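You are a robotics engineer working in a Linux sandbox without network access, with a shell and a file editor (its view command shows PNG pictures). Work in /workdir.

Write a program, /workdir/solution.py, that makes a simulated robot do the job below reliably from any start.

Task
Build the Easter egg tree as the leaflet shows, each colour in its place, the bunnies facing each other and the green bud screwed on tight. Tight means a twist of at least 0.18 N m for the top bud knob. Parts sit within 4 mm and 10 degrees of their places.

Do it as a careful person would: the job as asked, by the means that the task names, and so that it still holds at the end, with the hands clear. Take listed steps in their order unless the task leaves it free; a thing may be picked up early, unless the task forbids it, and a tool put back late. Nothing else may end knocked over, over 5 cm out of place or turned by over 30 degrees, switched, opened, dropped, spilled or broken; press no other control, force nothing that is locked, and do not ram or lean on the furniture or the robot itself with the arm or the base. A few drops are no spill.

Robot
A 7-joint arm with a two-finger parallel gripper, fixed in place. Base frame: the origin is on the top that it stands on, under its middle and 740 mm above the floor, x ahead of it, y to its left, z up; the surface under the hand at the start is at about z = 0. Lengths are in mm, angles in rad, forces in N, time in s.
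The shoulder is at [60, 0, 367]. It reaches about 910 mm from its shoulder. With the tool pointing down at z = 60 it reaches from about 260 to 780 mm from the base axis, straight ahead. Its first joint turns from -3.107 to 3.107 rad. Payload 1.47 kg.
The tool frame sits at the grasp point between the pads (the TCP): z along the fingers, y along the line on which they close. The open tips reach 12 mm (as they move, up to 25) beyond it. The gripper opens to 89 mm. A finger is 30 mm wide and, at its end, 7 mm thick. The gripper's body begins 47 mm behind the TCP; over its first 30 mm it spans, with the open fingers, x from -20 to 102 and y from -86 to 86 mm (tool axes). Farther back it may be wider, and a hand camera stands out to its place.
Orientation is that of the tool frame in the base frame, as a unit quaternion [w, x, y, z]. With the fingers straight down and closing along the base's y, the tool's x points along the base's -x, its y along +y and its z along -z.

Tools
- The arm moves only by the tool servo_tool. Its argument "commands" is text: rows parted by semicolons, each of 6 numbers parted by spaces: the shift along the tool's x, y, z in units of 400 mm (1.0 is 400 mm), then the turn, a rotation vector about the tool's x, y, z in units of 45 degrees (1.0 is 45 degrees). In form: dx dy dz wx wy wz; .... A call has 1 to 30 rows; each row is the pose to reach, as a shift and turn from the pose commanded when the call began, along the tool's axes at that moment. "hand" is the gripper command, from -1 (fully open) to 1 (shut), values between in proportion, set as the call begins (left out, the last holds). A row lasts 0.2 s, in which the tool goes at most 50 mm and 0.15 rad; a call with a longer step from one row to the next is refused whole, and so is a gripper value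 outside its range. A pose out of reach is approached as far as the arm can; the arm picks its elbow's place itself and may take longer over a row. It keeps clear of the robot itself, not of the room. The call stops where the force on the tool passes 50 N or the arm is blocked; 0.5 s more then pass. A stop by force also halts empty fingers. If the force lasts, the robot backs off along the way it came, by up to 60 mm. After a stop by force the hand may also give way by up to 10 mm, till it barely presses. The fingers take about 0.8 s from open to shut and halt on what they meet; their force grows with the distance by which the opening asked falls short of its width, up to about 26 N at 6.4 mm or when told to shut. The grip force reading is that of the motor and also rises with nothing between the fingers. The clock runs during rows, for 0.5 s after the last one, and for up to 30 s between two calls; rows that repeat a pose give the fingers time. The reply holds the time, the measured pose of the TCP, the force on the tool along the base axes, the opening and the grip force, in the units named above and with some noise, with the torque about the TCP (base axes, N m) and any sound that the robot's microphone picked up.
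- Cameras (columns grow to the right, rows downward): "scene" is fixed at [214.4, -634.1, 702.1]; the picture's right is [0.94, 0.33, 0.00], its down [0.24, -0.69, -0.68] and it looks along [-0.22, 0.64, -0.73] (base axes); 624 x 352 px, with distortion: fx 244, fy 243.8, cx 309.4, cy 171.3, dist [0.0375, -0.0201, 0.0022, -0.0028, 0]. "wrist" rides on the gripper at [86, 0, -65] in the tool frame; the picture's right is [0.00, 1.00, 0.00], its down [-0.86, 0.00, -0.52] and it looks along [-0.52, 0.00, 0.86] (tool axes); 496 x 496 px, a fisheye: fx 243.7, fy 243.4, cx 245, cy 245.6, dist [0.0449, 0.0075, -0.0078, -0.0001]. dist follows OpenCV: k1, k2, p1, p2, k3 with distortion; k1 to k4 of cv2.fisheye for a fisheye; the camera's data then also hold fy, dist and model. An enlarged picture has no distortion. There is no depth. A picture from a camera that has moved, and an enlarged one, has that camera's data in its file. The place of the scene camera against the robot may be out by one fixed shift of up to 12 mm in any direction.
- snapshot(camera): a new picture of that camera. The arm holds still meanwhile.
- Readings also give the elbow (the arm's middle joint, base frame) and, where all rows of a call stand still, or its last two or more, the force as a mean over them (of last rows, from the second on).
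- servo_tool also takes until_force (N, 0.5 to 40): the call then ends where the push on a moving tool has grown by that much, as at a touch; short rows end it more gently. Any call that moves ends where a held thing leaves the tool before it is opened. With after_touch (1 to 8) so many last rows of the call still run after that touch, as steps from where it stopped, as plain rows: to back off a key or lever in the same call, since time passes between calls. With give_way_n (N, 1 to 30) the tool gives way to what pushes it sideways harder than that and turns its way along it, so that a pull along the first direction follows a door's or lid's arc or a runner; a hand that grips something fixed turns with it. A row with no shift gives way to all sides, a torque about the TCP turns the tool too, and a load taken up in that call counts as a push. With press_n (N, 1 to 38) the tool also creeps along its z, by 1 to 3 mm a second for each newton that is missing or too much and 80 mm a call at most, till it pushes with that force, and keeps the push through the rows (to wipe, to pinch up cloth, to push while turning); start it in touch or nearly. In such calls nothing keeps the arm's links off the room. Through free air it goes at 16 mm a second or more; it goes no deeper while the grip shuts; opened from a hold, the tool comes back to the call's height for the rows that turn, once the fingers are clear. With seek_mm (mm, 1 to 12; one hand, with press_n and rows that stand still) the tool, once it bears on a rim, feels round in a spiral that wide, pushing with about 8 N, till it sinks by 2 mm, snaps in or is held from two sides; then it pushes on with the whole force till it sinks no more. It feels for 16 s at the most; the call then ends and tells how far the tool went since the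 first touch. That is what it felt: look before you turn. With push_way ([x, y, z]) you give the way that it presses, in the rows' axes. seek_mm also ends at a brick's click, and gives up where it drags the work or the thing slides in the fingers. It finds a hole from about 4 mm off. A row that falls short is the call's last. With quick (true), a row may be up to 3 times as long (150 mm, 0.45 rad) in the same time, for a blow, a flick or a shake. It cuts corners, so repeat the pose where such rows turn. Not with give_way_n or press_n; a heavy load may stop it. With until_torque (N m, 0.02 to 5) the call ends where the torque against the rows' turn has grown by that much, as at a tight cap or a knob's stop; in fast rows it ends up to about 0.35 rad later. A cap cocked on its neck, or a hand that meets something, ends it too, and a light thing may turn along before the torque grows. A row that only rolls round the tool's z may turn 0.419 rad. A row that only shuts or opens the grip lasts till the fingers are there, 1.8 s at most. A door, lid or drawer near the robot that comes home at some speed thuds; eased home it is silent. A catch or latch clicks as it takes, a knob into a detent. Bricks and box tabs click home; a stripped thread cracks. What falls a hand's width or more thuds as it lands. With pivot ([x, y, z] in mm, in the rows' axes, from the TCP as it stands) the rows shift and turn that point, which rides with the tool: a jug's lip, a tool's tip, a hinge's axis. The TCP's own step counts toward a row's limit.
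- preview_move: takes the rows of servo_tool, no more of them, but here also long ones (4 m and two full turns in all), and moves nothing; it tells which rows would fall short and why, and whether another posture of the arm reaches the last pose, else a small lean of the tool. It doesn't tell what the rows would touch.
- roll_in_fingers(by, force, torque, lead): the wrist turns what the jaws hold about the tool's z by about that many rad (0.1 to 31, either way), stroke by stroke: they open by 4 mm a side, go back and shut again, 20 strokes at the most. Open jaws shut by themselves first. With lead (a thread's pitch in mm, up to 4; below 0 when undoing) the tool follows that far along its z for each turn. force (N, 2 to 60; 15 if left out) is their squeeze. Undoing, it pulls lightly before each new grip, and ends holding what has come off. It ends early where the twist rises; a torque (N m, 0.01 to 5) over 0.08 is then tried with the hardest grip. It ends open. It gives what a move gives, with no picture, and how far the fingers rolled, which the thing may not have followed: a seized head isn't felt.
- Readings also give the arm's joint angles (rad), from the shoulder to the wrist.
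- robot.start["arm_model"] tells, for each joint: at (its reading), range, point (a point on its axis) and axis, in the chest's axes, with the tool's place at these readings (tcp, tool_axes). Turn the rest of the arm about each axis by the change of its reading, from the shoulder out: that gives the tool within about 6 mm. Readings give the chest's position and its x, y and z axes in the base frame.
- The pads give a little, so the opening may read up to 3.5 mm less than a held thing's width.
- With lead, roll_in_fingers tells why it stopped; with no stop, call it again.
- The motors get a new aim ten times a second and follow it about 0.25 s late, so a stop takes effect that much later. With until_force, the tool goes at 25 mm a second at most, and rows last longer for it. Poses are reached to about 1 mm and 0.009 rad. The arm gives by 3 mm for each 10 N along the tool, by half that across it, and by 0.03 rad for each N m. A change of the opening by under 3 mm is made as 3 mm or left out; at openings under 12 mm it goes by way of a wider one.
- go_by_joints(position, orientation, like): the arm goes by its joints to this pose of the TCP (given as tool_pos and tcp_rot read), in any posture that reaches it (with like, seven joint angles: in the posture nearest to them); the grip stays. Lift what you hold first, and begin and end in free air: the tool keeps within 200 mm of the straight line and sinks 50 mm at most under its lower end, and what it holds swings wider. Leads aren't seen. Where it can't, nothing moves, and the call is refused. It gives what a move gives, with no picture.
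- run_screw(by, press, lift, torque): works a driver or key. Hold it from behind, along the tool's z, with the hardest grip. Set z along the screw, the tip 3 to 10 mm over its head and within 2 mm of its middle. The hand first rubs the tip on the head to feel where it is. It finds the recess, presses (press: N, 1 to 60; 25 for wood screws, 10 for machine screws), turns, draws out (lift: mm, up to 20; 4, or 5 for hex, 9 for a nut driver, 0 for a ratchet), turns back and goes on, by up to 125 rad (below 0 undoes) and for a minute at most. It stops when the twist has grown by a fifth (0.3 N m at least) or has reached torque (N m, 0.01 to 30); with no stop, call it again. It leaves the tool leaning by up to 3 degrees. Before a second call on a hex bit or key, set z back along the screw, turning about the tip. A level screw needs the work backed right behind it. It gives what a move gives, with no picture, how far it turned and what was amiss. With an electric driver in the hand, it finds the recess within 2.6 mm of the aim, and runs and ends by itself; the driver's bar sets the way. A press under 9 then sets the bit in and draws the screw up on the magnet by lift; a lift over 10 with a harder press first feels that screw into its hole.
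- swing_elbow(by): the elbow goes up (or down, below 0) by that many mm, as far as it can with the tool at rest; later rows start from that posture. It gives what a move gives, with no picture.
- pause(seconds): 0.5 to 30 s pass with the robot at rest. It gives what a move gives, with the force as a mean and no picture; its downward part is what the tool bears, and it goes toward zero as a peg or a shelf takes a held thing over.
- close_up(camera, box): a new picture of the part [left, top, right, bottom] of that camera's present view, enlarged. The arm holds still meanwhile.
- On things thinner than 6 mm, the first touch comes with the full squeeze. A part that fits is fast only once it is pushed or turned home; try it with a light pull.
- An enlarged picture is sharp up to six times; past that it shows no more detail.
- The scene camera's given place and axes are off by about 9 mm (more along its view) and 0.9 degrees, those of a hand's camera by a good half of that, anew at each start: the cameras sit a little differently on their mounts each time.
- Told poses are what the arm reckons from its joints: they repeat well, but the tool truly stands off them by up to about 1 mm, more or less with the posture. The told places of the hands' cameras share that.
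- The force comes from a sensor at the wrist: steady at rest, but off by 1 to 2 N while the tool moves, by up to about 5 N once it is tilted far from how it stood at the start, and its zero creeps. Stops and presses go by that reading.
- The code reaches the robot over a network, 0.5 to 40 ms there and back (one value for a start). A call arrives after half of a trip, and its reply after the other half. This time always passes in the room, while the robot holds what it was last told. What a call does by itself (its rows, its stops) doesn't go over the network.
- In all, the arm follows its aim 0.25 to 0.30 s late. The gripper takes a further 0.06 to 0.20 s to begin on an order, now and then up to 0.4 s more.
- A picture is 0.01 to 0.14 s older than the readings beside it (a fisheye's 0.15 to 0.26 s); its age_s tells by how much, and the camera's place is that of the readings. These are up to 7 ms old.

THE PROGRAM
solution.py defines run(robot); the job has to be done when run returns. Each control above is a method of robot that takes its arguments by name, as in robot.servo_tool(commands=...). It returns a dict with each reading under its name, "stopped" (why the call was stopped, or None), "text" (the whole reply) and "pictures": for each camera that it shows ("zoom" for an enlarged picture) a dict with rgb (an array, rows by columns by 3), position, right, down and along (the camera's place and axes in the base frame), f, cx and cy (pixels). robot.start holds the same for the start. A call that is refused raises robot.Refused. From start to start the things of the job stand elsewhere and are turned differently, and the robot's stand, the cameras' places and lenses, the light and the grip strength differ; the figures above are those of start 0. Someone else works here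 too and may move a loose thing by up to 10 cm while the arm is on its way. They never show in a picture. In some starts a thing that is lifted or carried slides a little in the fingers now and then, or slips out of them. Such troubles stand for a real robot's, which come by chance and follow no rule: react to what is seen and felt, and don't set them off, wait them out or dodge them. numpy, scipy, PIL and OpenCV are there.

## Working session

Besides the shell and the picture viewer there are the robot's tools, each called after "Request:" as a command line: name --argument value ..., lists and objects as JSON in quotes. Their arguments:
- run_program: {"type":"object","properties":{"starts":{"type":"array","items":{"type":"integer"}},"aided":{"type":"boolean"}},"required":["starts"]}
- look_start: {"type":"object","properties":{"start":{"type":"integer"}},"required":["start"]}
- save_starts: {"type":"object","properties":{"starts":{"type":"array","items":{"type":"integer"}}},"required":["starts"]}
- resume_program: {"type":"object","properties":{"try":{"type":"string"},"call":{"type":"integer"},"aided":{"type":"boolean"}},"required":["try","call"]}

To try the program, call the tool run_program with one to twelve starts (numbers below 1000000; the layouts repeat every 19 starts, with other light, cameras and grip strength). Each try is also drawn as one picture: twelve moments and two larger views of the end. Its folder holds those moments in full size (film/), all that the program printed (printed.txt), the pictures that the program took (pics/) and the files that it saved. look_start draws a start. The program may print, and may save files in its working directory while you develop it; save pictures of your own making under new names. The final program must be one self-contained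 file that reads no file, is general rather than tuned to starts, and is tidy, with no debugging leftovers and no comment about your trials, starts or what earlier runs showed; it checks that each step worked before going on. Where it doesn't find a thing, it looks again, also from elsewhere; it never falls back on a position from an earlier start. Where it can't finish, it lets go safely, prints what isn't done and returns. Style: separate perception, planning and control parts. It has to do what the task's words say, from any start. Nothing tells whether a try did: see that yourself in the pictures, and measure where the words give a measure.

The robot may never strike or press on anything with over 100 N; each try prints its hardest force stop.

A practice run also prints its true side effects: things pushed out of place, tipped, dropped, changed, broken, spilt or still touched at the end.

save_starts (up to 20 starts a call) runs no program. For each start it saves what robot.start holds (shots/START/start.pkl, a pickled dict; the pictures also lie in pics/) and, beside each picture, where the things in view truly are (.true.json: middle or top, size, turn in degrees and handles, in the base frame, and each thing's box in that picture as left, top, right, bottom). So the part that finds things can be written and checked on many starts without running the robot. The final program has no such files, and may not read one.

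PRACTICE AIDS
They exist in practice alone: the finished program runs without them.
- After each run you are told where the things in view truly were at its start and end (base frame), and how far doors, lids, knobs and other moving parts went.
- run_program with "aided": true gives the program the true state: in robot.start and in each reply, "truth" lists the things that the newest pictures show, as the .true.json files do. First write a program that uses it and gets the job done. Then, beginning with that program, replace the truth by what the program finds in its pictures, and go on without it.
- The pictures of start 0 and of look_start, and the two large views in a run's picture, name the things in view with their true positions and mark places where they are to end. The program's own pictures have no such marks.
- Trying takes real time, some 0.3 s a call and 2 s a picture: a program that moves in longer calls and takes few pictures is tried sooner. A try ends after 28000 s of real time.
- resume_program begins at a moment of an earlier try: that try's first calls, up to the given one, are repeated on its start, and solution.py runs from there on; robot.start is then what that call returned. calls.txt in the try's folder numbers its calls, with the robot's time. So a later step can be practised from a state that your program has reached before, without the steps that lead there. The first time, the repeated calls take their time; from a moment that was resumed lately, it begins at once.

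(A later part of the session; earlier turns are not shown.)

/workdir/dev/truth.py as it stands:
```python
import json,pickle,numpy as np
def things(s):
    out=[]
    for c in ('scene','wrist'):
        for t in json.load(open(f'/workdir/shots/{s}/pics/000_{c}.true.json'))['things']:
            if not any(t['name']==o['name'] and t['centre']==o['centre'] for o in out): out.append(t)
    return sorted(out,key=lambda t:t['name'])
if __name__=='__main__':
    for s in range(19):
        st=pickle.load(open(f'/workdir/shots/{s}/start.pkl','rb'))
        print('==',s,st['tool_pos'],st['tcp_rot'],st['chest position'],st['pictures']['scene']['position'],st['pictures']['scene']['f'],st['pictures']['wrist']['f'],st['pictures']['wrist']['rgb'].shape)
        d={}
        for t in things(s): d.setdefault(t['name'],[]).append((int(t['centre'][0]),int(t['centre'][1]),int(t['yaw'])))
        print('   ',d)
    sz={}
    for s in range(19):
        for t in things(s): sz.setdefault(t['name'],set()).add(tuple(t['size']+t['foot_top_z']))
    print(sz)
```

View /workdir/tmp/a.png

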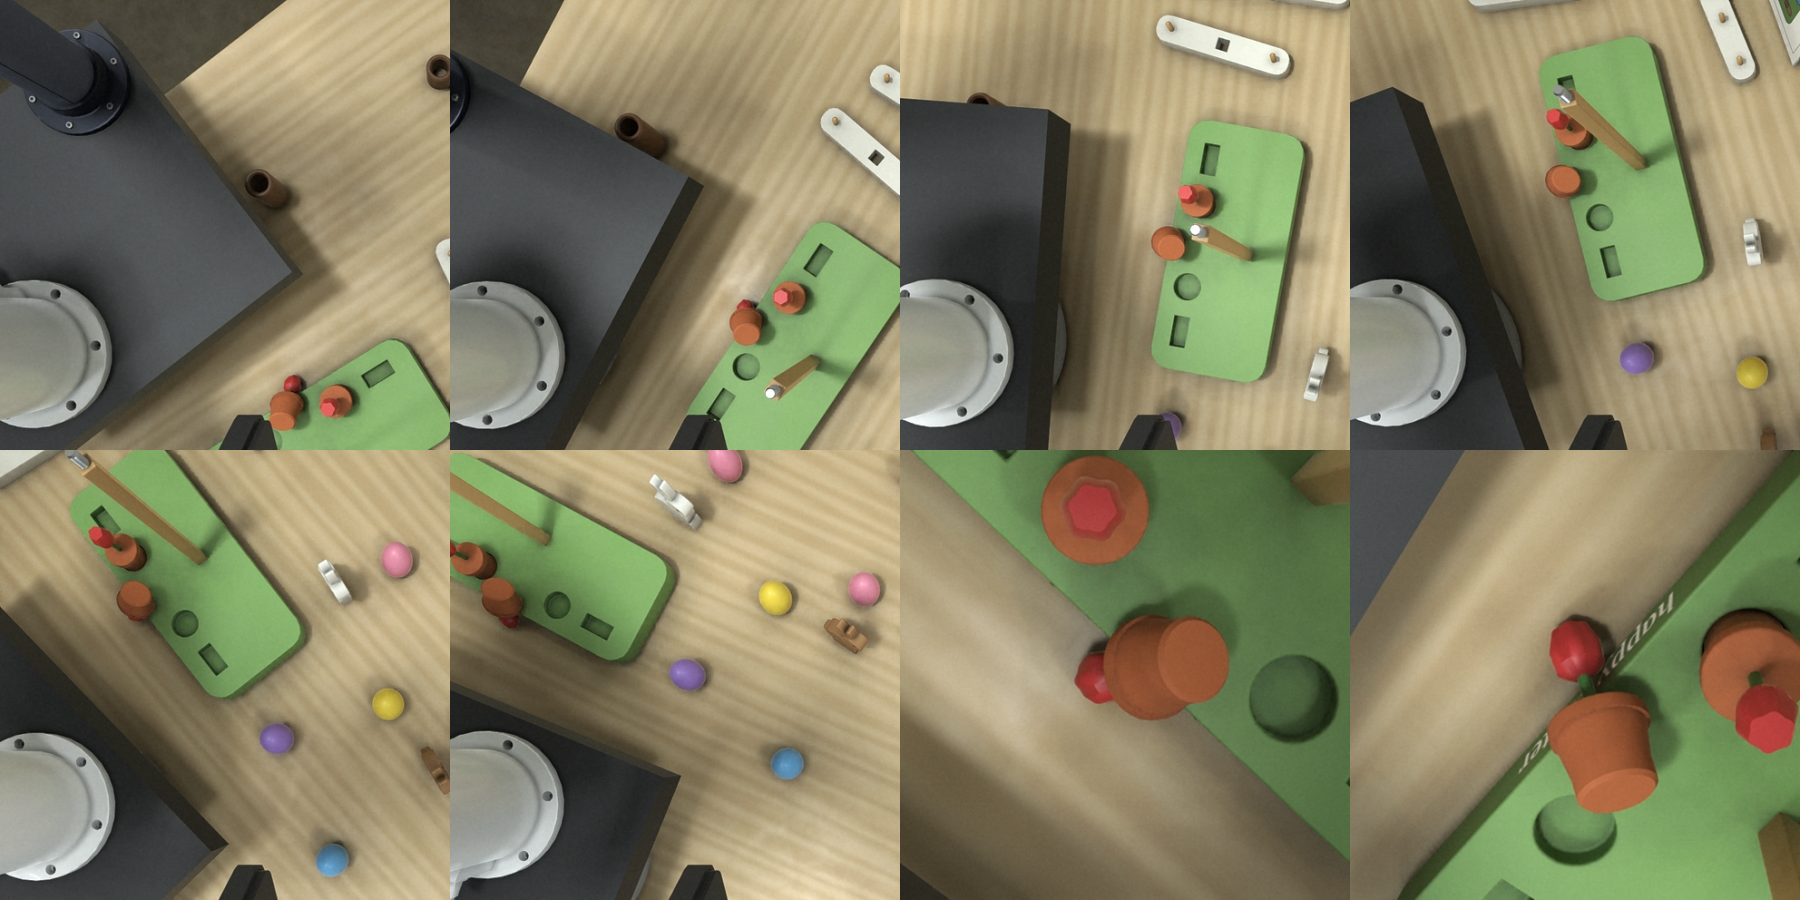

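```bash
cd /workdir && sed -n 1,380p src/d_planning.py
```

```text
# ======================================================================================
# Planning
# ======================================================================================

# ---- The arm ------------------------------------------------------------------------------------

UP = np.array([0.0, 0.0, 1.0])
DOWN = pose(rotation=np.diag([1.0, -1.0, -1.0]))
SHOULDER = np.array([60.0, 0.0, 367.0])
UPPER_ARM, FOREARM, WRIST_TO_TOOL = np.array([[52.5, 0, 293], [-77.5, 0, 342.5], [-76, 0, 247]])
JOINT_LIMITS = np.array([[-3.05, -2.02, -3.05, -0.05, -3.05, -1.65, -3.05], [3.05, 2.05, 3.05, 3.15, 3.05, 3.1, 3.05]])


def from_polar(polar):
    """The tool's pose for (azimuth, radius, height, spin, tilt, roll) about the arm's first axis.

    With no spin the camera is on the far side of the hand; with a tilt above 0 it is raised.
    """
    azimuth, radius, height, spin, tilt, roll = polar
    return (pose(FIRST_AXIS) @ turn("z", azimuth) @ shift(radius, 0, height)
            @ turn("z", spin) @ DOWN @ turn("y", tilt) @ turn("x", roll))


def to_polar(tool):
    offset = tool[:3, 3] - FIRST_AXIS
    azimuth = heading(offset)
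    spin, tilt, roll = Rotation.from_matrix((DOWN @ turn("z", -azimuth) @ tool)[:3, :3]).as_euler("ZYX", degrees=True)
    return np.array([azimuth, norm(offset[:2]), offset[2], -spin, tilt, roll])


def polar_line(start, end, step, angle_step):
    """Poses evenly spaced from one polar place to another, without the first."""
    probe = [from_polar(polar) for polar in np.linspace(start, end, 7)]
    moves = np.array([to_vector(inv(a) @ b) for a, b in zip(probe, probe[1:])])
    count = 6 * max(norm(moves[:, :3], axis=1).max() / step, np.degrees(norm(moves[:, 3:], axis=1).max()) / angle_step)
    return [from_polar(polar) for polar in np.linspace(start, end, int(count) + 2)[1:]]


def joint_turns(axis, angles):
    return Rotation.from_rotvec(np.multiply.outer(angles, np.eye(3)[axis])).as_matrix()


def postures(tool):
    """Joint angles (rad) that put the tool there with the arm off the pole, for a range of angles of the last joint."""
    last = np.linspace(-3, 3, 61)
    wrist = tool[:3, :3] @ np.diag([-1.0, -1.0, 1.0]) @ joint_turns(2, -last)
    reach = tool[:3, 3] - wrist @ WRIST_TO_TOOL - SHOULDER
    line, upper, fore = unit(reach), norm(UPPER_ARM), norm(FOREARM)
    bend = ((reach * reach).sum(1) - upper**2 - fore**2) / (2 * upper * fore)
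    elbow = np.arccos(bend.clip(-1, 1)) + np.arctan2(*UPPER_ARM[::2]) - np.arctan2(*FOREARM[::2])
    span = UPPER_ARM + joint_turns(1, elbow) @ FOREARM
    lean = np.arctan2(span[:, 0], span[:, 2])
    along = (line * wrist[:, :, 1]).sum(1)
    across = wrist[:, :, 1] - along[:, None] * line
    swivel = -along / np.tan(elbow - lean) / (norm(across, axis=1) + 1e-9)
    found = []
    for side in (1, -1):
        out = (swivel[:, None] * unit(across)
               + side * np.sqrt((1 - swivel**2).clip(0))[:, None] * np.cross(line, unit(across)))
        arm = np.stack([out, np.cross(line, out), line], -1) @ joint_turns(1, -lean)
        rest = (arm @ joint_turns(1, elbow)).transpose(0, 2, 1) @ wrist
        spine = np.r_[np.linspace(0 * reach, arm @ UPPER_ARM, 4), np.linspace(arm @ UPPER_ARM, reach, 6)] + SHOULDER
        off_pole = norm(spine[..., :2] - POLE, axis=-1).min(0) > 115
        for sign in (1, -1):
            joints = np.c_[np.arctan2(sign * arm[:, 1, 2], sign * arm[:, 0, 2]), sign * np.arccos(arm[:, 2, 2].clip(-1, 1)),
                           np.arctan2(sign * arm[:, 2, 1], -sign * arm[:, 2, 0]), elbow,
                           np.arctan2(-rest[:, 0, 1], rest[:, 1, 1]), np.arctan2(-rest[:, 2, 0], rest[:, 2, 2]), last]
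            found.append(joints[(abs(bend) < 1) & (abs(swivel) < 1) & off_pole])
    joints = np.vstack(found)
    return joints[((joints > JOINT_LIMITS[0]) & (joints < JOINT_LIMITS[1])).all(1)]


def swivel(joints):
    """How far the elbow is swung out of the upright plane, as the joints show it."""
    return np.degrees(np.hypot(joints[..., 2], joints[..., 4] / 2))


def awkwardness(joints):
    """A cost for an elbow that is swung out, stretched or folded up, and for a wrist that is nearly straight."""
    elbow, bend = joints[3], joints[5] * np.cos(joints[4])
    return (swivel(joints) / 28) ** 2 + max(0, 4 * (0.9 - elbow), 30 * (elbow - 3.05)) + 12 * np.clip(0.25 - bend, 0, 0.3)


def likely_posture(tool):
    """The posture with the elbow most nearly up, or None if the tool's pose is out of reach."""
    joints = postures(tool)
    joints = joints[abs(wrap(np.degrees(joints[:, 0]) - heading(tool[:3, 3] - FIRST_AXIS))) < 110]
    return joints[swivel(joints).argmin()] if len(joints) else None


def skeleton(joints):
    """The turns of all links, and the places of the elbow and the wrist."""
    turns = list(itertools.accumulate((joint_turns(2 - i % 2, angle) for i, angle in enumerate(joints)), np.matmul))
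    elbow = SHOULDER + turns[2] @ UPPER_ARM
    return turns, elbow, elbow + turns[3] @ FOREARM


def tool_at(joints):
    turns, _, wrist = skeleton(joints)
    return pose(wrist + turns[5] @ WRIST_TO_TOOL, turns[6] * [-1, -1, 1])


def tracked(joints, tools):
    """The postures in which the arm follows these poses: it moves its joints as little as it can."""
    for aim in tools:
        for _ in range(3):
            (turns, elbow, wrist), tool = skeleton(joints), tool_at(joints)
            axes = np.array([frame[:, 2 - i % 2] for i, frame in enumerate(turns)])
            pivots = np.array([SHOULDER, SHOULDER, SHOULDER, elbow, wrist, wrist, tool[:3, 3]])
            rates = np.c_[np.cross(axes, tool[:3, 3] - pivots) / 300, axes]
            miss = np.r_[(aim - tool)[:3, 3] / 300, to_vector(aim @ inv(tool))[3:]]
            step = rates @ np.linalg.solve(rates.T @ rates + 1e-4 * np.eye(6), miss)
            joints = (joints + step / max(1, abs(step).max() / 0.15)).clip(*JOINT_LIMITS)
        yield joints


def link_balls(joints):
    """Balls (x, y, z, radius) along the forearm and the wrist."""
    turns, elbow, wrist = skeleton(joints)
    flange = wrist + turns[5] @ (WRIST_TO_TOOL * [1, 0, 0])
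    balls = np.r_[np.linspace([*elbow, 85], [*wrist, 65], 7), np.linspace([*wrist, 65], [*flange, 55], 3)]
    if abs(joints[5]) < 0.35:  # a nearly straight wrist may swing round to any side of the tool
        balls = np.r_[balls, moved_balls(pose(flange, turns[5]), np.c_[circle(76, n=8), np.full((8, 2), [0, 60])])]
    return balls


# ---- Keeping clear ------------------------------------------------------------------------------


def box_balls(low, high, spacing, radius=0.0):
    """Balls spread over the faces of a box."""
    axes = [np.linspace(a, b, int(np.ceil(abs(b - a) / spacing)) + 1) for a, b in zip(low, high)]
    points = np.stack(np.meshgrid(*axes), -1).reshape(-1, 3)
    points = points[(np.isclose(points, low) | np.isclose(points, high)).any(1)]
    return np.c_[points, np.full(len(points), radius)]


HOUSING_BALLS = np.vstack([
    box_balls((-19, -50, -49), (25, 50, -77), 13, 2), box_balls((-34, -48, -81), (34, 48, -145), 17, 4),
    box_balls((-52, -30, -84), (-36, 30, -114), 15, 3), np.linspace((90, 0, -78, 24), (38, 0, -125, 16), 5),
    np.linspace((0, 0, -165, 46), (0, 0, -250, 46), 4)])
SIGHT_LINE = np.linspace((*CAMERA_MOUNT[:3, 3], 0), (26, 0, -8, 0), 12)


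@functools.cache
def finger_balls(gap):
    inner, tip = gap / 2, fingertip(gap)
    knuckle = min(inner + 47, 84)
    bends = [(inner + 12, tip - 30), (inner + 22, tip - 38), (knuckle, tip - 62), (knuckle - 5, tip - 90)]
    link = np.vstack([np.linspace(a, b, 4) for a, b in zip(bends, bends[1:])])
    balls = np.vstack([box_balls((-13.5, inner + 2, tip - 2), (13.5, inner + 5, tip - 44), 6, 2),
                       box_balls((-14, inner + 11, tip - 22), (14, inner + 11, tip - 44), 9, 2),
                       [(x, inner + 5 + back / 3, tip - back, 2) for x in (-14, -7, 0, 7, 14) for back in (9, 15)],
                       [(x, y, z, 3) for x in (-16, 0, 16) for y, z in link]])
    return np.r_[balls, balls * [1, -1, 1, 1]]


def part_balls(kind):
    balls = []
    for piece in kind.blocks:
        radius = min(piece.half.min(), 8)
        local = box_balls(radius - piece.half, piece.half - radius, 12, radius)
        balls.append(np.c_[apply(piece.frame, local[:, :3]), local[:, 3]])
    return np.vstack(balls)


def moved_balls(frame, balls):
    return np.c_[apply(frame, balls[:, :3]), balls[:, 3]]


def arm_balls(tool, gap):
    """The hand and the forearm as they are likely to be with the tool at that pose."""
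    return np.r_[moved_balls(tool, np.r_[finger_balls(round(gap)), HOUSING_BALLS]), link_balls(likely_posture(tool))]


class Obstacles:
    """Distances from balls to some things, and to the walls and furniture that stand round the table."""

    FAR, OPEN_RADIUS = 60.0, 420.0

    def __init__(self, things, table=None):
        blocks = [(thing.pose @ piece.frame, piece) for thing in things for piece in thing.kind.blocks]
        self.table = table
        self.centres = np.array([frame[:3, 3] for frame, _ in blocks])
        self.axes = np.array([frame[:3, :3] for frame, _ in blocks])
        self.halves = np.array([piece.half for _, piece in blocks])
        self.corners = np.array([piece.corner for _, piece in blocks])
        self.extents = np.einsum("bij,bj->bi", abs(self.axes), self.halves)

    def distances(self, balls):
        points, radii = balls[:, :3], balls[:, 3]
        low, high = (points - radii[:, None]).min(0) - self.FAR, (points + radii[:, None]).max(0) + self.FAR
        near = ((self.centres + self.extents > low) & (self.centres - self.extents < high)).all(1)
        nearest = np.full(len(balls), np.inf)
        if near.any():
            corners = self.corners[near, None]
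            out = abs((points - self.centres[near, None]) @ self.axes[near]) - self.halves[near, None]
            x, y, z = out[..., 0] + corners, out[..., 1] + corners, out[..., 2]
            side = np.hypot(x.clip(0), y.clip(0)) + np.maximum(x, y).clip(max=0) - corners
            nearest = (np.hypot(side.clip(0), z.clip(0)) + np.maximum(side, z).clip(max=0)).min(0)
        if self.table:
            within = self.OPEN_RADIUS - norm(points[:, :2] - FIRST_AXIS[:2], axis=1)
            nearest = np.minimum(nearest, np.maximum(self.table.margin(points) - 15, within))
        return np.minimum(nearest - radii, self.FAR)


def in_the_way(parts, balls):
    return [part for part in parts if Obstacles([part]).distances(balls).min() < 8]


class Space:
    """The room that the hand and the arm have among the things on the table."""

    def __init__(self, things, table, reserved=None):
        """Nothing is to be put down among the balls reserved."""
        self.room, self.base = Obstacles(things, table), Obstacles([Thing(ROBOT_BASE, UPRIGHT)])
        self.reserved, self.known_efforts = reserved, {}

    def clearance(self, tool, gap, load=None, joints=None):
        """The least distance of the hand, its load (balls in the tool's frame) and the arm from anything."""
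        fingers, housing = moved_balls(tool, finger_balls(round(gap))), moved_balls(tool, HOUSING_BALLS)
        hand = np.r_[fingers, housing]
        gaps = [self.room.distances(hand).min(), self.base.distances(hand).min() - 5,
                (housing[:, 2] - housing[:, 3]).min(), (fingers[:, 2] - fingers[:, 3]).min() + 12]
        if load is not None:
            load = moved_balls(tool, load)
            gaps += [self.room.distances(load).min(), self.base.distances(load).min()]
        return min(gaps + ([] if joints is None else [self.arm_clearance(joints)]))

    def arm_clearance(self, joints):
        links = link_balls(joints)
        return min(self.room.distances(links).min(), (links[:, 2] - links[:, 3]).min())

    def free_run(self, joints, tools):
        """How many of these poses the arm can follow from its posture before its links stray too near to something."""
        floor = min(self.arm_clearance(joints) - 1, 8)
        for count, (posture, tool) in enumerate(zip(tracked(joints, tools), tools)):
            room = self.arm_clearance(posture)
            if room < floor:
                plain = likely_posture(tool)
                if plain is None or room < min(self.arm_clearance(plain) - 6, 8):
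                    return count
        return len(tools)

    def effort(self, tools, gap):
        """A cost for working at these poses, from tightness, awkward reach and a blocked view; None if it can't be."""
        key = (gap, np.round(tools, 3).tobytes())
        if key not in self.known_efforts:
            self.known_efforts[key] = self.reckon_effort(tools, gap)
        return self.known_efforts[key]

    def reckon_effort(self, tools, gap, least=2.0):
        spin = abs(to_polar(tools[0])[3])
        if spin > 166:
            return None
        tightest, strain = Obstacles.FAR, 0.0
        for i, tool in enumerate(tools):
            joints = None
            if i in (0, len(tools) - 1):
                joints = likely_posture(tool) if self.clearance(tool, gap) >= least else None
                if joints is None or swivel(joints) > 75:
                    return None
                strain = max(strain, awkwardness(joints))
            tightest = min(tightest, self.clearance(tool, gap, joints=joints))
            if tightest < least:
                return None
        sight = self.room.distances(np.vstack([moved_balls(tool, SIGHT_LINE) for tool in tools[-3:]])).min()
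        return strain + (spin / 115) ** 4 + max(0, 11 - tightest) ** 2 / 10 + np.clip(14 - sight, 0, 12) / 2

    def free_spots(self, kind, near, count=4):
        """Roomy places on the table, within easy reach, for a part of that kind; a long one may fit only some ways round."""
        spots = np.array([from_polar((azimuth, radius, 0, 0, 0, 0))[:3, 3]
                          for azimuth in range(-110, 111, 5) for radius in range(280, 600, 30)])
        balls = np.c_[spots + [0, 0, 12], np.full(len(spots), kind.radius + 20)]
        room = np.minimum(self.room.distances(balls), self.room.table.margin(spots) - kind.radius - 60)
        if self.reserved is not None:
            apart = norm(balls[:, None, :3] - self.reserved[:, :3], axis=2) - self.reserved[:, 3] - balls[:, 3:]
            room = np.minimum(room, apart.min(1) - kind.radius)
        chosen = []
        for i in np.argsort(norm(spots - near, axis=1) / 25 + abs(norm(spots - FIRST_AXIS, axis=1) - 400) / 25 - room):
            if room[i] > min(0, 50 - kind.radius) and all(norm(spots[i] - other) > 70 for other in chosen):
                chosen.append(spots[i])
        return chosen[:count]

    def has_room(self, kind, frame):
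        """Whether a part can be put down in that pose."""
        balls = moved_balls(frame, part_balls(kind))
        if self.reserved is not None and Obstacles([Thing(kind, frame)]).distances(self.reserved).min() < 20:
            return False
        return self.room.distances(balls).min() > 12 and self.room.table.margin(balls[:, :3]).min() > 50


# ---- Routes -------------------------------------------------------------------------------------


def explore(start, goal, is_clear):
    """A free way between two hemmed-in polar places, or None: random trees grow from both till they meet."""
    chance, scale = np.random.default_rng(0), np.array([5, 1, 1, 1.2, 2.5, 2.5])
    trees = [[[start]], [[goal]]]

    def nearest(tree, place):
        return tree[norm((np.array([path[-1] for path in tree]) - place) * scale, axis=1).argmin()]

    for attempt in range(3000):
        side = attempt % 2
        aim = trees[side][0][0] + chance.normal(0, [40, 120, 150, 50, 20, 0]) * chance.uniform(0.3, 1.3)
        aim[3] = np.clip(aim[3], -170, 170)
        path = nearest(trees[side], aim)
        path = path + [path[-1] + unit((aim - path[-1]) * scale) / scale * chance.uniform(15, 50)]
        if is_clear(*path[-2:]):
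            trees[side].append(path)
            other = nearest(trees[1 - side], path[-1])
            if is_clear(path[-1], other[-1]):
                ahead, places = (path + other[::-1])[::1 - 2 * side], []
                while len(ahead) > 1:
                    ahead = ahead[next((i for i in range(len(ahead) - 1, 1, -1) if is_clear(ahead[0], ahead[i])), 1):]
                    places.append(ahead[0])
                return places
    return None


def routes(space, start, goal, gap, load=None):
    """Collision-free lists of polar places from start to goal, the plain and roomy ones first."""
    ends = [from_polar(start), from_polar(goal)]
    end_room = [min(space.clearance(tool, gap, load, likely_posture(tool)) - 1.5, 5) for tool in ends]
    if likely_posture(ends[1]) is None or end_room[1] < -2:
        return

    @functools.cache
    def room_along(a, b, plenty):
        for tool in polar_line(np.array(a), np.array(b), 14, 4):
            needed = min([plenty] + [room + plenty / 130 * norm(tool[:2, 3] - end[:2, 3]) for room, end in zip(end_room, ends)])
            joints = likely_posture(tool)
            if joints is None or space.clearance(tool, gap, load, joints) < needed:
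                return False
        return True

    def is_clear(a, b, plenty=20):
        return room_along(tuple(a), tuple(b), plenty)

    def raised(polar, height, radii=(0, 1e3)):
        return np.r_[polar[0], np.clip(polar[1], *radii), max(polar[2], height), polar[3:]]

    if is_clear(start, goal):
        yield [goal]
    for height, radii, lift in itertools.product(
            (110, 170, 240, 300, 360, 420), ((240, 650), (330, 450), (340, 350), (430, 450)), (1e3, 40)):
        up, down = ([end, raised(end, min(height, end[2] + lift)), raised(end, height, radii)] for end in (start, goal))
        legs = [(a, b) for a, b in itertools.pairwise(up + down[::-1]) if abs(b - a).max() > 0.01]
        if all(is_clear(*leg) for leg in legs):
            yield [b for _, b in legs]
    for plenty in (18, 12, 7):
        places = explore(start, goal, functools.partial(is_clear, plenty=plenty))
        if places:
            yield places


def hubs(polar):
    """Polar places high above the table, those near this one first."""
    azimuth, radius, _, spin, tilt, _ = polar
    near = [(azimuth, np.clip(radius, 345, 400), 380, spin, np.clip(tilt, -10, 31), 0),
            (azimuth, 400, 340, np.clip(spin, -120, 120), 0, 0), (azimuth, 450, 330, spin, tilt, 0)]
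    inward = [(share * azimuth, reach, 380, spin / 2, tilt / 2, 0) for share in (0.7, 0.4, 0.1) for reach in (400, 330)]
    return np.array(near + inward)


def unwinding_ways(space, joints, gap, load=None):
    """Chains of postures in free air from a wound-up posture to a plain one, the roomiest first.

    Where the straight ways are blocked, they are bent more and more at random.
    """
    azimuth, _, _, spin, _, _ = to_polar(tool_at(joints))
    chance, found = np.random.default_rng(0), []
    for bend in (0, 0.3, 0.5, 0.7, 0.7, 1, 1):
        for share, radius, height, fold in itertools.product((1, 0.6, 0.2), (345, 420), (380, 450), (0, 0.3, -0.3)):
            plain = likely_posture(from_polar((share * azimuth, radius, height, np.clip(spin, -120, 120), 0, 0)))
            bulge = bend * chance.normal(0, [1, 0.6, 0.6, 0.6, 0.6, 0.6, 0]) + [0, 0, 0, fold, 0, 0, 0]
            chain = (np.linspace(joints, plain, 21) + np.outer(np.sin(np.linspace(0, np.pi, 21)), bulge)).clip(*JOINT_LIMITS)
```

```bash
cd /workdir && sed -n 380,720p src/d_planning.py
```

```text
            chain = (np.linspace(joints, plain, 21) + np.outer(np.sin(np.linspace(0, np.pi, 21)), bulge)).clip(*JOINT_LIMITS)
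            room = min(space.clearance(tool_at(posture), gap, load, posture) for posture in chain[2:])
            if room > 10:
                found.append((share - abs(fold) - 5 * bend + min(room, 40), chain[4::4]))
        if len(found) >= 4:
            break
    return [chain for _, chain in sorted(found, key=lambda way: -way[0])]


def viewpoint(target, distance, spin, tilt):
    """The pose of the tool from which the camera looks straight at the target; farther off where the arm is cramped."""
    tool = from_polar((heading(target - FIRST_AXIS), 0, 0, spin, tilt, 0))
    for extra in (0, 50, 100, 150):
        tool[:3, 3] = target - tool[:3, :3] @ apply(CAMERA_MOUNT, (0, 0, distance + extra))
        joints = likely_posture(tool)
        if joints is not None and joints[3] < 2.97 and swivel(joints) < 50:
            break
    return tool


# ---- Grasps -------------------------------------------------------------------------------------

HOVER = 65.0  # how far from a part the hand stops to look at it
SEATING_TILTS = (-25, -12, 0, 12, 25, 35, 45, 55, 63, 72)  # further down, the camera would only graze the part's place
TABLE_TILTS = (-45, -40, -35, *SEATING_TILTS)
TABLE_GAP = 1.8  # how near the fingers may come to the table


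@dataclass(eq=False)
class Hold:
    """A place to hold a part."""

    point: tuple
    width: float
    floor: float  # how low on the part the fingers may come as it is seated
    turn: tuple = ("z", 0)  # of the closing line from the part's y
    cost: float = 0.0
    pad_x: float = 0.0  # where across the pads it is best held
    pad_depth: float = 12.0  # and how far back from the fingertips
    overhang: float = 0.0  # how much wider the hand has to open to pass the rest of the part
    least_slant: float = 0.0  # of the tool to the part's axis


def holds(kind):
    length, _, height = np.ptp(kind.points, axis=0)
    end_to_end = Hold((0, 0, height / 2), height, 0, ("x", 90), cost=8)
    if kind in EGGS.values():
        return [Hold((0, 0, 16.5), 32.2, 2.5), end_to_end]
    if kind is TULIP:
        return [Hold((0, 0, 23.7), 32, SOCKET_DEPTH + 2.5)]
    if kind is BUD:
        return [Hold((0, 0, 27), 31.2, 3, pad_depth=19), end_to_end]
    if kind is SHORT_SLEEVE:
        return [Hold((0, 0, 15), 28, 2), end_to_end]
    if kind is LONG_SLEEVE:
        return [Hold((0, 0, 30), 28, 3), Hold((0, 0, 38), 28, 3, cost=0.4, pad_x=-6), end_to_end]
    if kind in BUNNIES:
        tail_and_belly = [Hold((-4.1, y, 22.5), 43, SOCKET_DEPTH + 2, ("z", 90), cost=6, overhang=14, least_slant=50)
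                          for y in (-2.5, 2.5)]
        return [Hold((3, 0, 36), 14, SOCKET_DEPTH + 3), Hold((15, 0, 42.5), 14, SOCKET_DEPTH + 3, cost=4), *tail_and_belly]
    return [Hold((x, 0, 7.5), 28, 1.8, cost=abs(x) / 40) for x in (0, 25, 40, 55, 70, 85) if x < length / 2 - 20]


def pad_point(hold, rooms):
    """Where on the pad the hold goes: well inside it, with the fingers off the ground. rooms: (tilt, height) pairs."""
    tip = fingertip(hold.width)
    options = sorted(itertools.product((0, -3, 3, -6, 6, -9, 9, -11, 11), (19, 15, 12, 10, 8, 6.5, 5, 4)),
                     key=lambda option: (option[0] - hold.pad_x) ** 2 / 2 + (hold.pad_depth - option[1]) ** 2)
    for x, depth in options:
        slopes = [(np.sin(np.radians(tilt)), np.cos(np.radians(tilt)), room) for tilt, room in rooms]
        if all((depth - 2) * cos + 13.5 * abs(sin) + x * sin + 2 <= room for sin, cos, room in slopes):
            return x, tip - depth
    return None


@dataclass(eq=False)
class Transfer:
    """A way to move a part: the tool's pose in the part's frame, the poses of the part, and the way in and out."""

    cost: float
    part: Thing
    hold: Hold
    grasp: np.ndarray
    start: np.ndarray
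    goal: np.ndarray
    way_out: np.ndarray
    opening: float


def same_poses(kind, frame):
    """The poses in which a part of that kind looks the same; a round part that lies keeps its y level."""
    period = kind.period or (15 if frame[2, 2] > 0.9 else 360)
    return [frame @ turn("z", angle) for angle in np.arange(0, 360, period)]


def leans(part):
    """The attitudes in which a part may be set down: from each it rocks or falls upright by itself."""
    if part.upright:
        return [UPRIGHT]
    if part.kind in BRANCHES:
        return [turn("x", 48 * np.sign(part.pose[2, 1]))]
    return [turn("y", angle) for angle in (0, 15, -15)]


def settled(kind, frame):
    """Where a part ends that is let go on the table: if it only leans, it tips upright about its lowest point."""
    if frame[2, 2] < (0.5 if kind in BRANCHES else 0.9):
        return frame
    pivot, upright = kind.points[apply(frame, kind.points)[:, 2].argmin()], turn("z", heading(frame[:2, 0]))
    return shift(*(apply(frame, pivot) - apply(upright, pivot))[:2]) @ upright


def waiting_poses(space, kind, spot, lean, seat=None):
    """Standing poses on a spot; with a seat, those that are turned to the arm about as the seat is."""
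    angles = np.arange(0, 360, 15)
    if kind.period and seat is not None:
        angle = heading(seat[:2, 0]) - heading(seat[:3, 3] - FIRST_AXIS) + heading(spot - FIRST_AXIS)
        angles = [angle + play + half_turn for play in (0, -25, 25) for half_turn in range(0, 360, kind.period)]
    frames = [pose(spot) @ turn("z", angle) @ kind.resting(lean) for angle in angles]
    return [frame for frame in frames if space.has_room(kind, frame)]


def lying_poses(space, part, spot):
    """The poses on a spot in which a part lies as it does now and from which it is easiest to stand up."""
    kind, found = part.kind, []
    for angle in range(0, 360, 45):
        goal = pose(spot) @ turn("z", angle) @ kind.resting(pose(rotation=part.pose[:3, :3]))
        onward = [waiting_poses(space, kind, spot, lean)[::2] for lean in leans(part) if space.has_room(kind, goal)]
        costs = [transfer.cost for goals in onward for transfer in transfers(space, Thing(kind, goal), goals, 40, TABLE_TILTS)]
        found += [(min(costs), goal)] if costs else []
    return [goal for _, goal in sorted(found, key=lambda option: option[0])[:3]]


def resting_places(space, held, near, gap, opening):
    """Poses on the table in which the held part can be put down, the best first: standing, or else as it hangs."""
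    found = []
    for spot, standing, angle in itertools.product(space.free_spots(held.kind, near), (True, False), range(0, 360, 30)):
        tool = pose(spot) @ turn("z", angle) @ (inv(held.pose) if standing else DOWN)
        fingers = moved_balls(tool, finger_balls(round(gap)))[:, 2].min() - 2
        tool = shift(0, 0, -min(fingers, apply(tool @ held.pose, held.kind.points)[:, 2].min())) @ tool
        effort = space.effort([tool, shift(0, 0, 50) @ tool], opening) if tool[2, 2] < -0.15 else None
        if effort is not None and space.has_room(held.kind, tool @ held.pose):
            found.append((effort + 20 * (not standing), tool @ held.pose))
    return [goal for _, goal in sorted(found, key=lambda option: option[0])[:4]]


def tilt_of(tool):
    return np.degrees(np.arctan2(tool[2, 0], -tool[2, 2]))


def face_grasps(branch):
    """Like grasps, for a branch on its edge or its back: the fingers come over its upper edge, between the pegs."""
    side, pegs = np.sign(branch.pose[2, 1]), np.array([solid.centre[0] for solid in branch.kind.solids[1:]])
    for x, flip in itertools.product((0, -30, 30, -84, 84), (0, 180)):
        if abs(pegs - x).min() > 22 and abs(x) < pegs.max():
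            hold = Hold((x, 3 * side, BRANCH_THICKNESS / 2), BRANCH_THICKNESS, 0)
            head_on = shift(*hold.point) @ turn("x", -90 * side) @ turn("z", flip) @ DOWN
            yield abs(x) / 30, hold, head_on @ shift(0, 0, -fingertip(hold.width)), [branch.pose]


def grasps(part, goal, tilts):
    """(cost, hold, grasp, fitting poses of the part) for taking a part and setting it at goal with the tool at a tilt."""
    kind, itself = part.kind, Obstacles([part])
    if kind in BRANCHES and not part.upright:
        yield from face_grasps(part) if goal[2, 2] < 0.9 else ()
        return
    attitude = UPRIGHT if goal[2, 2] > 0.995 else kind.resting(pose(rotation=goal[:3, :3]))
    on_table = apply(goal, kind.points)[:, 2].min() < 5
    for hold, flip, tilt in itertools.product(holds(kind), (0,) if part.upright and not kind.period else (0, 180), tilts):
        head_on = shift(*hold.point) @ turn(*hold.turn) @ turn("z", flip) @ DOWN
        slant = wrap(tilt - tilt_of(attitude @ head_on))
        aim = head_on @ turn("y", slant)
        starts = [start for start in same_poses(kind, part.pose) if abs((start @ aim)[2, 1]) < 0.2]
        if not starts or abs((attitude @ aim)[2, 1]) > 0.2 or abs(slant) < hold.least_slant:
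            continue
        first = starts[0] @ aim
        pad = pad_point(hold, [(tilt_of(first), first[2, 3] - apply(part.pose, kind.points)[:, 2].min() - TABLE_GAP),
                               (tilt, (attitude @ aim)[2, 3] - (TABLE_GAP if on_table else hold.floor))])
        if pad is None or not -50 < tilt_of(first) < 80:
            continue
        grasp = aim @ shift(-pad[0], 0, -pad[1])
        if itself.distances(moved_balls(starts[0] @ grasp, HOUSING_BALLS)).min() >= 3:
            yield hold.cost + (tilt / 35) ** 2 + (fingertip(hold.width) - pad[1] < 6) * 0.5, hold, grasp, starts


def ways_down(space, goals, grasp, width, rise):
    """For each goal onto which a part can be lowered by rise: (cost, that goal)."""
    heights = np.linspace(0, rise, int(rise / 20) + 2)
    for goal in goals:
        effort = space.effort([shift(0, 0, height) @ goal @ grasp for height in heights], width + 8)
        if effort is not None:
            yield effort, goal


def ways_in(space, starts, grasp, width):
    """For each pose of the part that can be taken: (cost, that pose, the way out, the fingers' opening)."""
    for start in starts:
        tool = start @ grasp
        overhung = space.base.distances(np.array([[*start[:2, 3], 86, 0]]))[0] < 45
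        way = unit(UP - tool[:3, 2] * (20 if abs(tool[2, 1]) > 0.3 else 4 if overhung else 0.5))
        for extra, cost in ((13, 0), (7, 1.5)):
            effort = space.effort([pose(way * d) @ tool for d in (0, 15, 35, HOVER)], width + extra)
            if effort is not None:
                yield effort + cost, start, way, width + extra
                break


def cheapest(options, count):
    return sorted(options, key=lambda option: option[0])[:count]


def typical_cost(options):
    """The mean cost of the three cheapest options, with a high price for each that is lacking."""
    return np.mean(([option[0] for option in cheapest(options, 3)] + [30] * 3)[:3])


def transfers(space, part, goals, rise, tilts):
    """All ways to take a part and lower it by rise onto one of the goals, the best first."""
    found = []
    for cost, hold, grasp, starts in grasps(part, goals[0], tilts) if goals else ():
        width = hold.width + hold.overhang
        places = cheapest(ways_down(space, goals, grasp, width, rise), 3)
        picks = cheapest(ways_in(space, starts, grasp, width), 3) if places else []
        found += [Transfer(cost + pick[0] + place[0], part, hold, grasp, pick[1], place[1], *pick[2:])
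                  for pick in picks for place in places]
    return sorted(found, key=lambda transfer: transfer.cost)


def step_transfers(space, part, step, seat):
    """All ways to take a part to the seat of a step, the best first."""
    return transfers(space, part, same_poses(step.kind, seat), step.depth + 30, (0,) if step.kind is BUD else SEATING_TILTS)


def seatings(space, step, seat):
    """The three easiest ways to lower a part onto its seat, wherever it was taken: (cost, the tool's pose, its opening)."""
    found, goals = [], same_poses(step.kind, seat)[::1 if step.kind.period else 2]
    for cost, hold, grasp, _ in cheapest(grasps(Thing(step.kind, UPRIGHT), seat, SEATING_TILTS), None):
        if len(found) < 3 or cost < found[-1][0]:
            width = hold.width + hold.overhang
            ways = ways_down(space, goals, grasp, width, step.depth + 30)
            found = cheapest(found + [(cost + effort, goal @ grasp, width + 8) for effort, goal in ways], 3)
    return found


def pickings(space, part):
    """All ways to take a part, wherever it is to go: (cost, the tool's pose, its opening)."""
    return [(cost + effort, start @ grasp, opening) for cost, hold, grasp, starts in grasps(part, part.pose, TABLE_TILTS)
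            for effort, start, _, opening in ways_in(space, starts, grasp, hold.width + hold.overhang)]


def hemmed_in(scene, steps):
    """The loose parts that will be much harder to take when their turn comes, as the tree will stand in the way."""
    found, around_stand = [], moved_balls(scene.stand.pose, part_balls(STAND)) + [0, 0, 0, 170]
    for part in in_the_way(scene.loose, around_stand):
        turn_of = max(i for i, step in enumerate(steps) if step.kind is part.kind)
        tree = [Thing(step.kind, scene.stand.pose @ step.seat) for step in steps[:turn_of] if step not in scene.built]
        later = typical_cost(pickings(Space(scene.fixtures() + tree, scene.table), part))
        if later > 8 and later > typical_cost(pickings(Space(scene.fixtures(), scene.table), part)) + 4:
            found.append(part)
    return found


def relay_places(space, part, step, seat):
    """For the spots from which a part is easiest to take to its seat, the poses in which to stand it there."""
    kind, found = part.kind, []
    for spot in space.free_spots(kind, part.centre, 16):
        frames = waiting_poses(space, kind, spot, UPRIGHT, seat)
        for group in [[frame] for frame in frames] if kind.period or not frames else [frames]:
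            onward = step_transfers(space, Thing(kind, group[0]), step, seat)[:6]
            if onward and (norm((spot - part.centre)[:2]) > 40 or kind.period and group[0][:3, 0] @ part.pose[:3, 0] < 0.9):
                found.append((np.mean([transfer.cost for transfer in onward]) + 6 - len(onward), group))
    return [group for _, group in cheapest(found, 6)]


# ---- The stand's place --------------------------------------------------------------------------

LOW_SEAT = 50.0  # seats below this height are the ones that may be out of reach
FINGER_ROOM = 15.0  # what is kept free round the stand, so that the parts next to it can still be taken


def post_grasps(space, frame):
    """The three best (cost, grasp) for lifting the stand by its post; it hangs steadiest if the fingers close along its y."""
    found = []
    for angle, tilt in itertools.product((0, 90, 180, 270), (0, -20, 20, -40, 40)):
        grasp = shift(*POST, POST_TOP - 12) @ turn("z", angle) @ DOWN @ turn("y", tilt)
        effort = space.effort([frame @ grasp, shift(0, 0, HOVER) @ frame @ grasp], 30)
        if effort is not None:
            found.append((effort + abs(tilt) / 8 + angle % 180 / 45, grasp))
    return cheapest(found, 3)


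def stand_sweep(start, goal, margin=0.0):
    """The balls that the stand passes through on its way, grown by margin."""
    change, balls = to_vector(inv(start) @ goal), part_balls(STAND) + [0, 0, 0, margin]
    return np.vstack([moved_balls(start @ from_vector(change * share), balls) for share in (0.25, 0.5, 0.75, 1)])


def stand_strain(scene, steps, trapped, frame):
    """How hard it is to reach the trapped parts and the low seats that are still empty, with the stand at frame."""
    things = [scene.leaflet, Thing(STAND, frame)]
    strain = sum(typical_cost(pickings(Space(things, scene.table), part)) for part in trapped)
    for step in steps:
        if step.seat[2, 3] < LOW_SEAT and step not in scene.built:
            ways = seatings(Space(things, scene.table), step, frame @ step.seat)
            strain += typical_cost(ways) + 100 * (not ways)
        things.append(Thing(step.kind, frame @ step.seat))
    return strain


def stand_move(scene, steps, trapped, worth):
    """(goal, grasp) for moving the stand to where the work is easier by more than worth; None if there is no such place."""
    if any(step.seat[2, 3] > LOW_SEAT for step in scene.built):
        return None
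    start, space, options = scene.stand.pose, Space([scene.leaflet], scene.table), []
    movable = [part for part in scene.loose if part not in trapped]
    seats = np.array([step.seat[:3, 3] for step in steps if step.seat[2, 3] < LOW_SEAT])
    offsets, lifts = [(0, 0), *circle(44, n=8), *circle(90, n=12), *circle(140, n=12)], post_grasps(space, start)
    for offset, angle in itertools.product(offsets, (0, -12, 12, -25, 25)):
        goal = shift(*offset) @ start @ turn("z", angle)
        balls = stand_sweep(start, goal)
        grasp = next((grasp for _, grasp in lifts if space.effort([goal @ grasp], 30) is not None), None)
        room = min(space.room.distances(balls).min(), scene.table.margin(balls[:, :3]).min())
        if grasp is not None and room > 25 and not in_the_way(trapped, balls):
            crowded = in_the_way(movable, stand_sweep(start, goal, FINGER_ROOM))
            cost = norm(offset) / 20 + abs(angle) / 20 + sum(3 + part.kind.radius / 8 for part in crowded)
            crowding = (230 - norm((apply(goal, seats) - FIRST_AXIS)[:, :2], axis=1)).clip(0).max() / 4
            crowding += sum(max(0, 250 - norm((part.centre - goal[:3, 3])[:2])) / 8 for part in trapped)
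            options.append((cost + crowding, cost, goal, grasp))
    options = [(stand_strain(scene, steps, trapped, goal) + cost, goal, grasp)
               for _, cost, goal, grasp in cheapest(options, 20 if trapped else 10)]
    for strain, goal, grasp in cheapest(options, 1):
        if strain + worth < stand_strain(scene, steps, trapped, start):
            return goal, grasp
    return None
```

```bash
cd /workdir && cp -r src tmp/src_061 && cat dev/ed.py dev/t_find.py && cat tmp/find_after.txt | head -40 && cat src/a_geometry.py | sed -n 1,174p
```

```text
class F:
    def __init__(s,c):
        import glob; s.p=glob.glob(f'/workdir/src/{c}_*.py')[0]; s.s=open(s.p).read()
    def rep(s,a,b):
        assert s.s.count(a)>=1,('missing',a); s.s=s.s.replace(a,b); open(s.p,'w').write(s.s); return s
    def cut(s,a,b,new):
        i=s.s.index(a); j=s.s.index(b,i); s.s=s.s[:i]+new+s.s[j:]; open(s.p,'w').write(s.s); return s
exec(open('/workdir/dev/lib.py').read())
def scene_of(G):
    st=G.L['states'][min(G.L['states'])]; s=Scene(); s.table=Table(*st['table']); s.leaflet=Thing(LEAFLET,st['leaflet']); s.stand=Thing(STAND,st['stand']); G.cam.error=st['error']; return s
def survey_of(G): return [G.view(i) for i,_ in G.fits[0]['views']]
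from truth import things as truth
def check(r,verbose=False):
    G=Log(r); s=scene_of(G); V=survey_of(G); t0=time.time(); sup={}
    loc=s.locate
    def spy(p,v,x):
        g=loc(p,v,x); sup[p]=g.support()
        if verbose: print('   ',p.kind.name,p.upright,p.centre,round(heading(p.pose[:2,0])),round(sup[p],2))
        return g
    s.locate=spy; s.find_loose(V,[x.kind for x in leaflet_steps()]); T=truth(int(glob.glob(f'/workdir/runs/{r}*')[0].split('start')[1])%19); o=[]
    for p in s.loose:
        t=min(T,key=lambda t:norm(np.array(t['centre'][:2])-p.centre[:2])); d=p.centre[:2]-t['centre'][:2]
        dy=(heading(p.pose[:2,0])-t['yaw']+90)%p.kind.period-90 if p.kind.period and norm(d)<20 else 0
        if 2<norm(d)<20 or abs(dy)>3 or sup[p]<.8 or p.upright==(p.kind is BUD): o.append('%s%s %.0f,%.0f y%.0f s%.2f'%(p.kind.name,'' if p.upright else '(L)',*d,dy,sup[p]))
    print(r,len(s.loose),'%.0fs'%(time.time()-t0),'; '.join(o)); return G,s,V
if __name__=='__main__' and len(sys.argv)>1:
    for r in sys.argv[1:]: check(r)
052_start1 19 18s medium branch 174,-132 y0 s0.76; white bunny 11,63 y0 s0.71; brown bunny -55,-3 y0 s0.71
052_start15 19 15s white bunny 0,0 y0 s0.75
052_start18 19 16s long branch 1,-1 y0 s0.77; white bunny 1,-0 y0 s0.77; brown bunny 46,25 y0 s0.72
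052_start6 19 14s white bunny -2,1 y1 s0.77; brown bunny -76,-40 y0 s0.79; pink egg -2,2 y0 s0.92; pink egg -1,2 y0 s0.99; blue egg -1,2 y0 s1.00; yellow egg -1,2 y0 s0.98; purple egg -1,2 y0 s0.98
052_start7 19 19s medium branch 0,1 y-0 s0.79; short branch 0,0 y-0 s0.72; white bunny -0,0 y-0 s0.79; brown bunny 16,78 y0 s0.79; tulip 61,22 y0 s0.73
052_start16 19 14s white bunny -1,-1 y1 s0.70; short sleeve 0,0 y0 s0.80
050_start9 19 15s medium branch 1,1 y-0 s0.69; short branch -0,-1 y0 s0.75; white bunny -1,-1 y0 s0.73; brown bunny -56,9 y0 s0.63
050_start12 19 14s short branch -0,0 y1 s0.78
"""Builds the Easter egg tree with one arm and the camera on its hand.

Sections: geometry, the kit, perception, planning, control, and the job itself.
Lengths are in mm and angles in degrees unless a name says otherwise; poses are 4 x 4 matrices.
"""
import contextlib
import functools
import itertools
from dataclasses import dataclass, field

import cv2
import numpy as np
from scipy.spatial.transform import Rotation

# ======================================================================================
# Geometry
# ======================================================================================

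inv = np.linalg.inv
norm = np.linalg.norm


def pose(position=(0, 0, 0), rotation=None):
    matrix = np.eye(4)
    matrix[:3, 3] = position
    if rotation is not None:
        matrix[:3, :3] = rotation
    return matrix


def shift(x=0.0, y=0.0, z=0.0):
    return pose((x, y, z))


def turn(axis, angle):
    i, j = {"x": (1, 2), "y": (2, 0), "z": (0, 1)}[axis]
    matrix = np.eye(4)
    matrix[i, i] = matrix[j, j] = np.cos(np.radians(angle))
    matrix[j, i] = np.sin(np.radians(angle))
    matrix[i, j] = -matrix[j, i]
    return matrix


def from_vector(v):
    """The pose for a shift and a rotation vector (rad)."""
    return pose(v[:3], Rotation.from_rotvec(v[3:]).as_matrix())


def to_vector(matrix):
    return np.r_[matrix[:3, 3], Rotation.from_matrix(matrix[:3, :3]).as_rotvec()]


def apply(matrix, points):
    return np.asarray(points, float) @ matrix[:3, :3].T + matrix[:3, 3]


def unit(v):
    return v / (norm(v, axis=-1, keepdims=True) + 1e-12)


def wrap(angle):
    return (angle + 180) % 360 - 180


def heading(v):
    return np.degrees(np.arctan2(v[1], v[0]))


def alike(a, b):
    """Whether two poses are about the same."""
    change = to_vector(inv(a) @ b)
    return norm(change[:3]) < 10 and np.degrees(norm(change[3:])) < 10


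def circle(radius, centre=(0, 0), n=32):
    a = np.arange(n) * 2 * np.pi / n
    return np.c_[np.cos(a), np.sin(a)] * radius + centre


def rectangle(length, width, centre=(0, 0), corner=0.0):
    signs = np.array([[1, 1], [-1, 1], [-1, -1], [1, -1]])
    corners = signs * [length / 2 - corner, width / 2 - corner] + centre
    if not corner:
        return corners
    arcs = (np.arange(4)[:, None] + np.linspace(0, 1, 7)) * np.pi / 2
    return (corners[:, None] + corner * np.dstack([np.cos(arcs), np.sin(arcs)])).reshape(-1, 2)


def ellipse(x, y, a, b, angle=0.0):
    return circle(1, n=28) * [a, b] @ turn("z", angle)[:2, :2].T + [x, y]


class Solid:
    """A convex piece of one colour, lofted through rings of equally many points; true to within tolerance."""

    def __init__(self, rings, colour=None, tolerance=0.12):
        rings = np.asarray(rings, float)
        count, n, _ = rings.shape
        self.colour, self.tolerance = colour, tolerance
        self.points = points = rings.reshape(-1, 3)
        self.centre = points.mean(0)
        self.radius = norm(points - self.centre, axis=1).max()
        ring, i = np.mgrid[:count, :n]
        this, after, before = ring * n + i, ring * n + (i + 1) % n, ring * n + (i - 1) % n
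        sides = np.cross(points[after[1:]] - points[this[:-1]], points[this[1:]] - points[after[:-1]])
        cap = np.cross(rings[0], np.roll(rings[0], 1, 0)).sum(0)
        normals = unit(np.r_[sides.reshape(-1, 3), [cap, cap]])
        anchors = np.r_[points[this[:-1].ravel()], rings[[0, -1], 0]]
        self.normals = normals * np.sign(((anchors - self.centre) * normals).sum(1))[:, None]
        self.offsets = (self.normals * anchors).sum(1)
        bottom, top = (count - 1) * n, (count - 1) * n + 1
        below, above = np.where(ring == 0, bottom, this - n), np.where(ring == count - 1, top, this)
        self.edges = np.r_[np.c_[this.ravel(), after.ravel()], np.c_[this[:-1].ravel(), this[1:].ravel()]]
        self.faces = np.r_[np.c_[below.ravel(), above.ravel()], np.c_[this[:-1].ravel(), before[:-1].ravel()]]

    def outline(self, eye):
        """The ends of the edges that bound the solid as it is seen from eye."""
        front = (self.normals @ eye > self.offsets)[self.faces]
        return self.points[self.edges[front[:, 0] != front[:, 1]]]

    def hides(self, eye, points, margin):
        """Which of the points lie in or behind the solid, grown by margin."""
        rays, to_centre = points - eye, self.centre - eye
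        along = np.clip(rays @ to_centre / (rays * rays).sum(1), 0, 1)
        near = norm(along[:, None] * rays - to_centre, axis=1) < self.radius + 2 * margin
        if near.any():
            rate = rays[near] @ self.normals.T + 1e-9
            crossing = (self.offsets + margin - self.normals @ eye) / rate
            near[near] = np.where(rate < 0, crossing, 0).max(1) < np.where(rate > 0, crossing, 1).min(1).clip(max=1)
        return near


class Rim:
    """The edge of an opening that is darker than the face round it; it faces +z, or -z with side -1."""

    colour, tolerance, dark = None, 0.12, True

    def __init__(self, polygon, z, side=1):
        self.points = np.c_[polygon, np.full(len(polygon), z)]
        self.centre, self.side = self.points.mean(0), side

    def outline(self, eye):
        seen = self.side * unit(eye - self.centre)[2] > 0.15
        return np.stack([self.points, np.roll(self.points, 1, 0)], 1)[: len(self.points) * seen]


class Bore:
    """A round hole right through a part, along z: its near edge shows, and its far edge where one can look through."""

    colour, tolerance, dark = None, 0.12, False

    def __init__(self, radius, low, high):
        self.radius, self.rims = radius, [Rim(circle(radius), high), Rim(circle(radius), low, -1)]
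        self.centre = np.array([0, 0, (low + high) / 2])

    def outline(self, eye):
        near, far = self.rims if eye[2] > self.centre[2] else self.rims[::-1]
        ends, far_ends = near.outline(eye), np.stack([far.points, np.roll(far.points, 1, 0)], 1)
        if not len(ends):
            return ends
        in_mouth = eye + (far_ends - eye) * (near.centre[2] - eye[2]) / (far.centre[2] - eye[2])
        return np.r_[ends, far_ends[(norm(in_mouth[..., :2], axis=2) < self.radius - 0.5).all(1)]]


def prism(polygon, low, high, colour=None, bevel=0.0, frame=np.eye(4), tolerance=0.12):
    """A polygon drawn out along the z of frame, with bevelled edges if asked for."""
    middle, half = (polygon.max(0) + polygon.min(0)) / 2, np.ptp(polygon, axis=0) / 2
    levels = [(low, bevel), (low + bevel, 0), (high - bevel, 0), (high, bevel)] if bevel else [(low, 0), (high, 0)]
    rings = [np.c_[middle + (polygon - middle) * (1 - inset / half), np.full(len(polygon), z)] for z, inset in levels]
    return Solid(apply(frame, rings), colour, tolerance)


def lathe(profile, colour=None, centre=(0, 0), n=32, tolerance=0.12):
    return Solid([np.c_[circle(r, centre, n), np.full(n, z)] for r, z in profile], colour, tolerance)
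```

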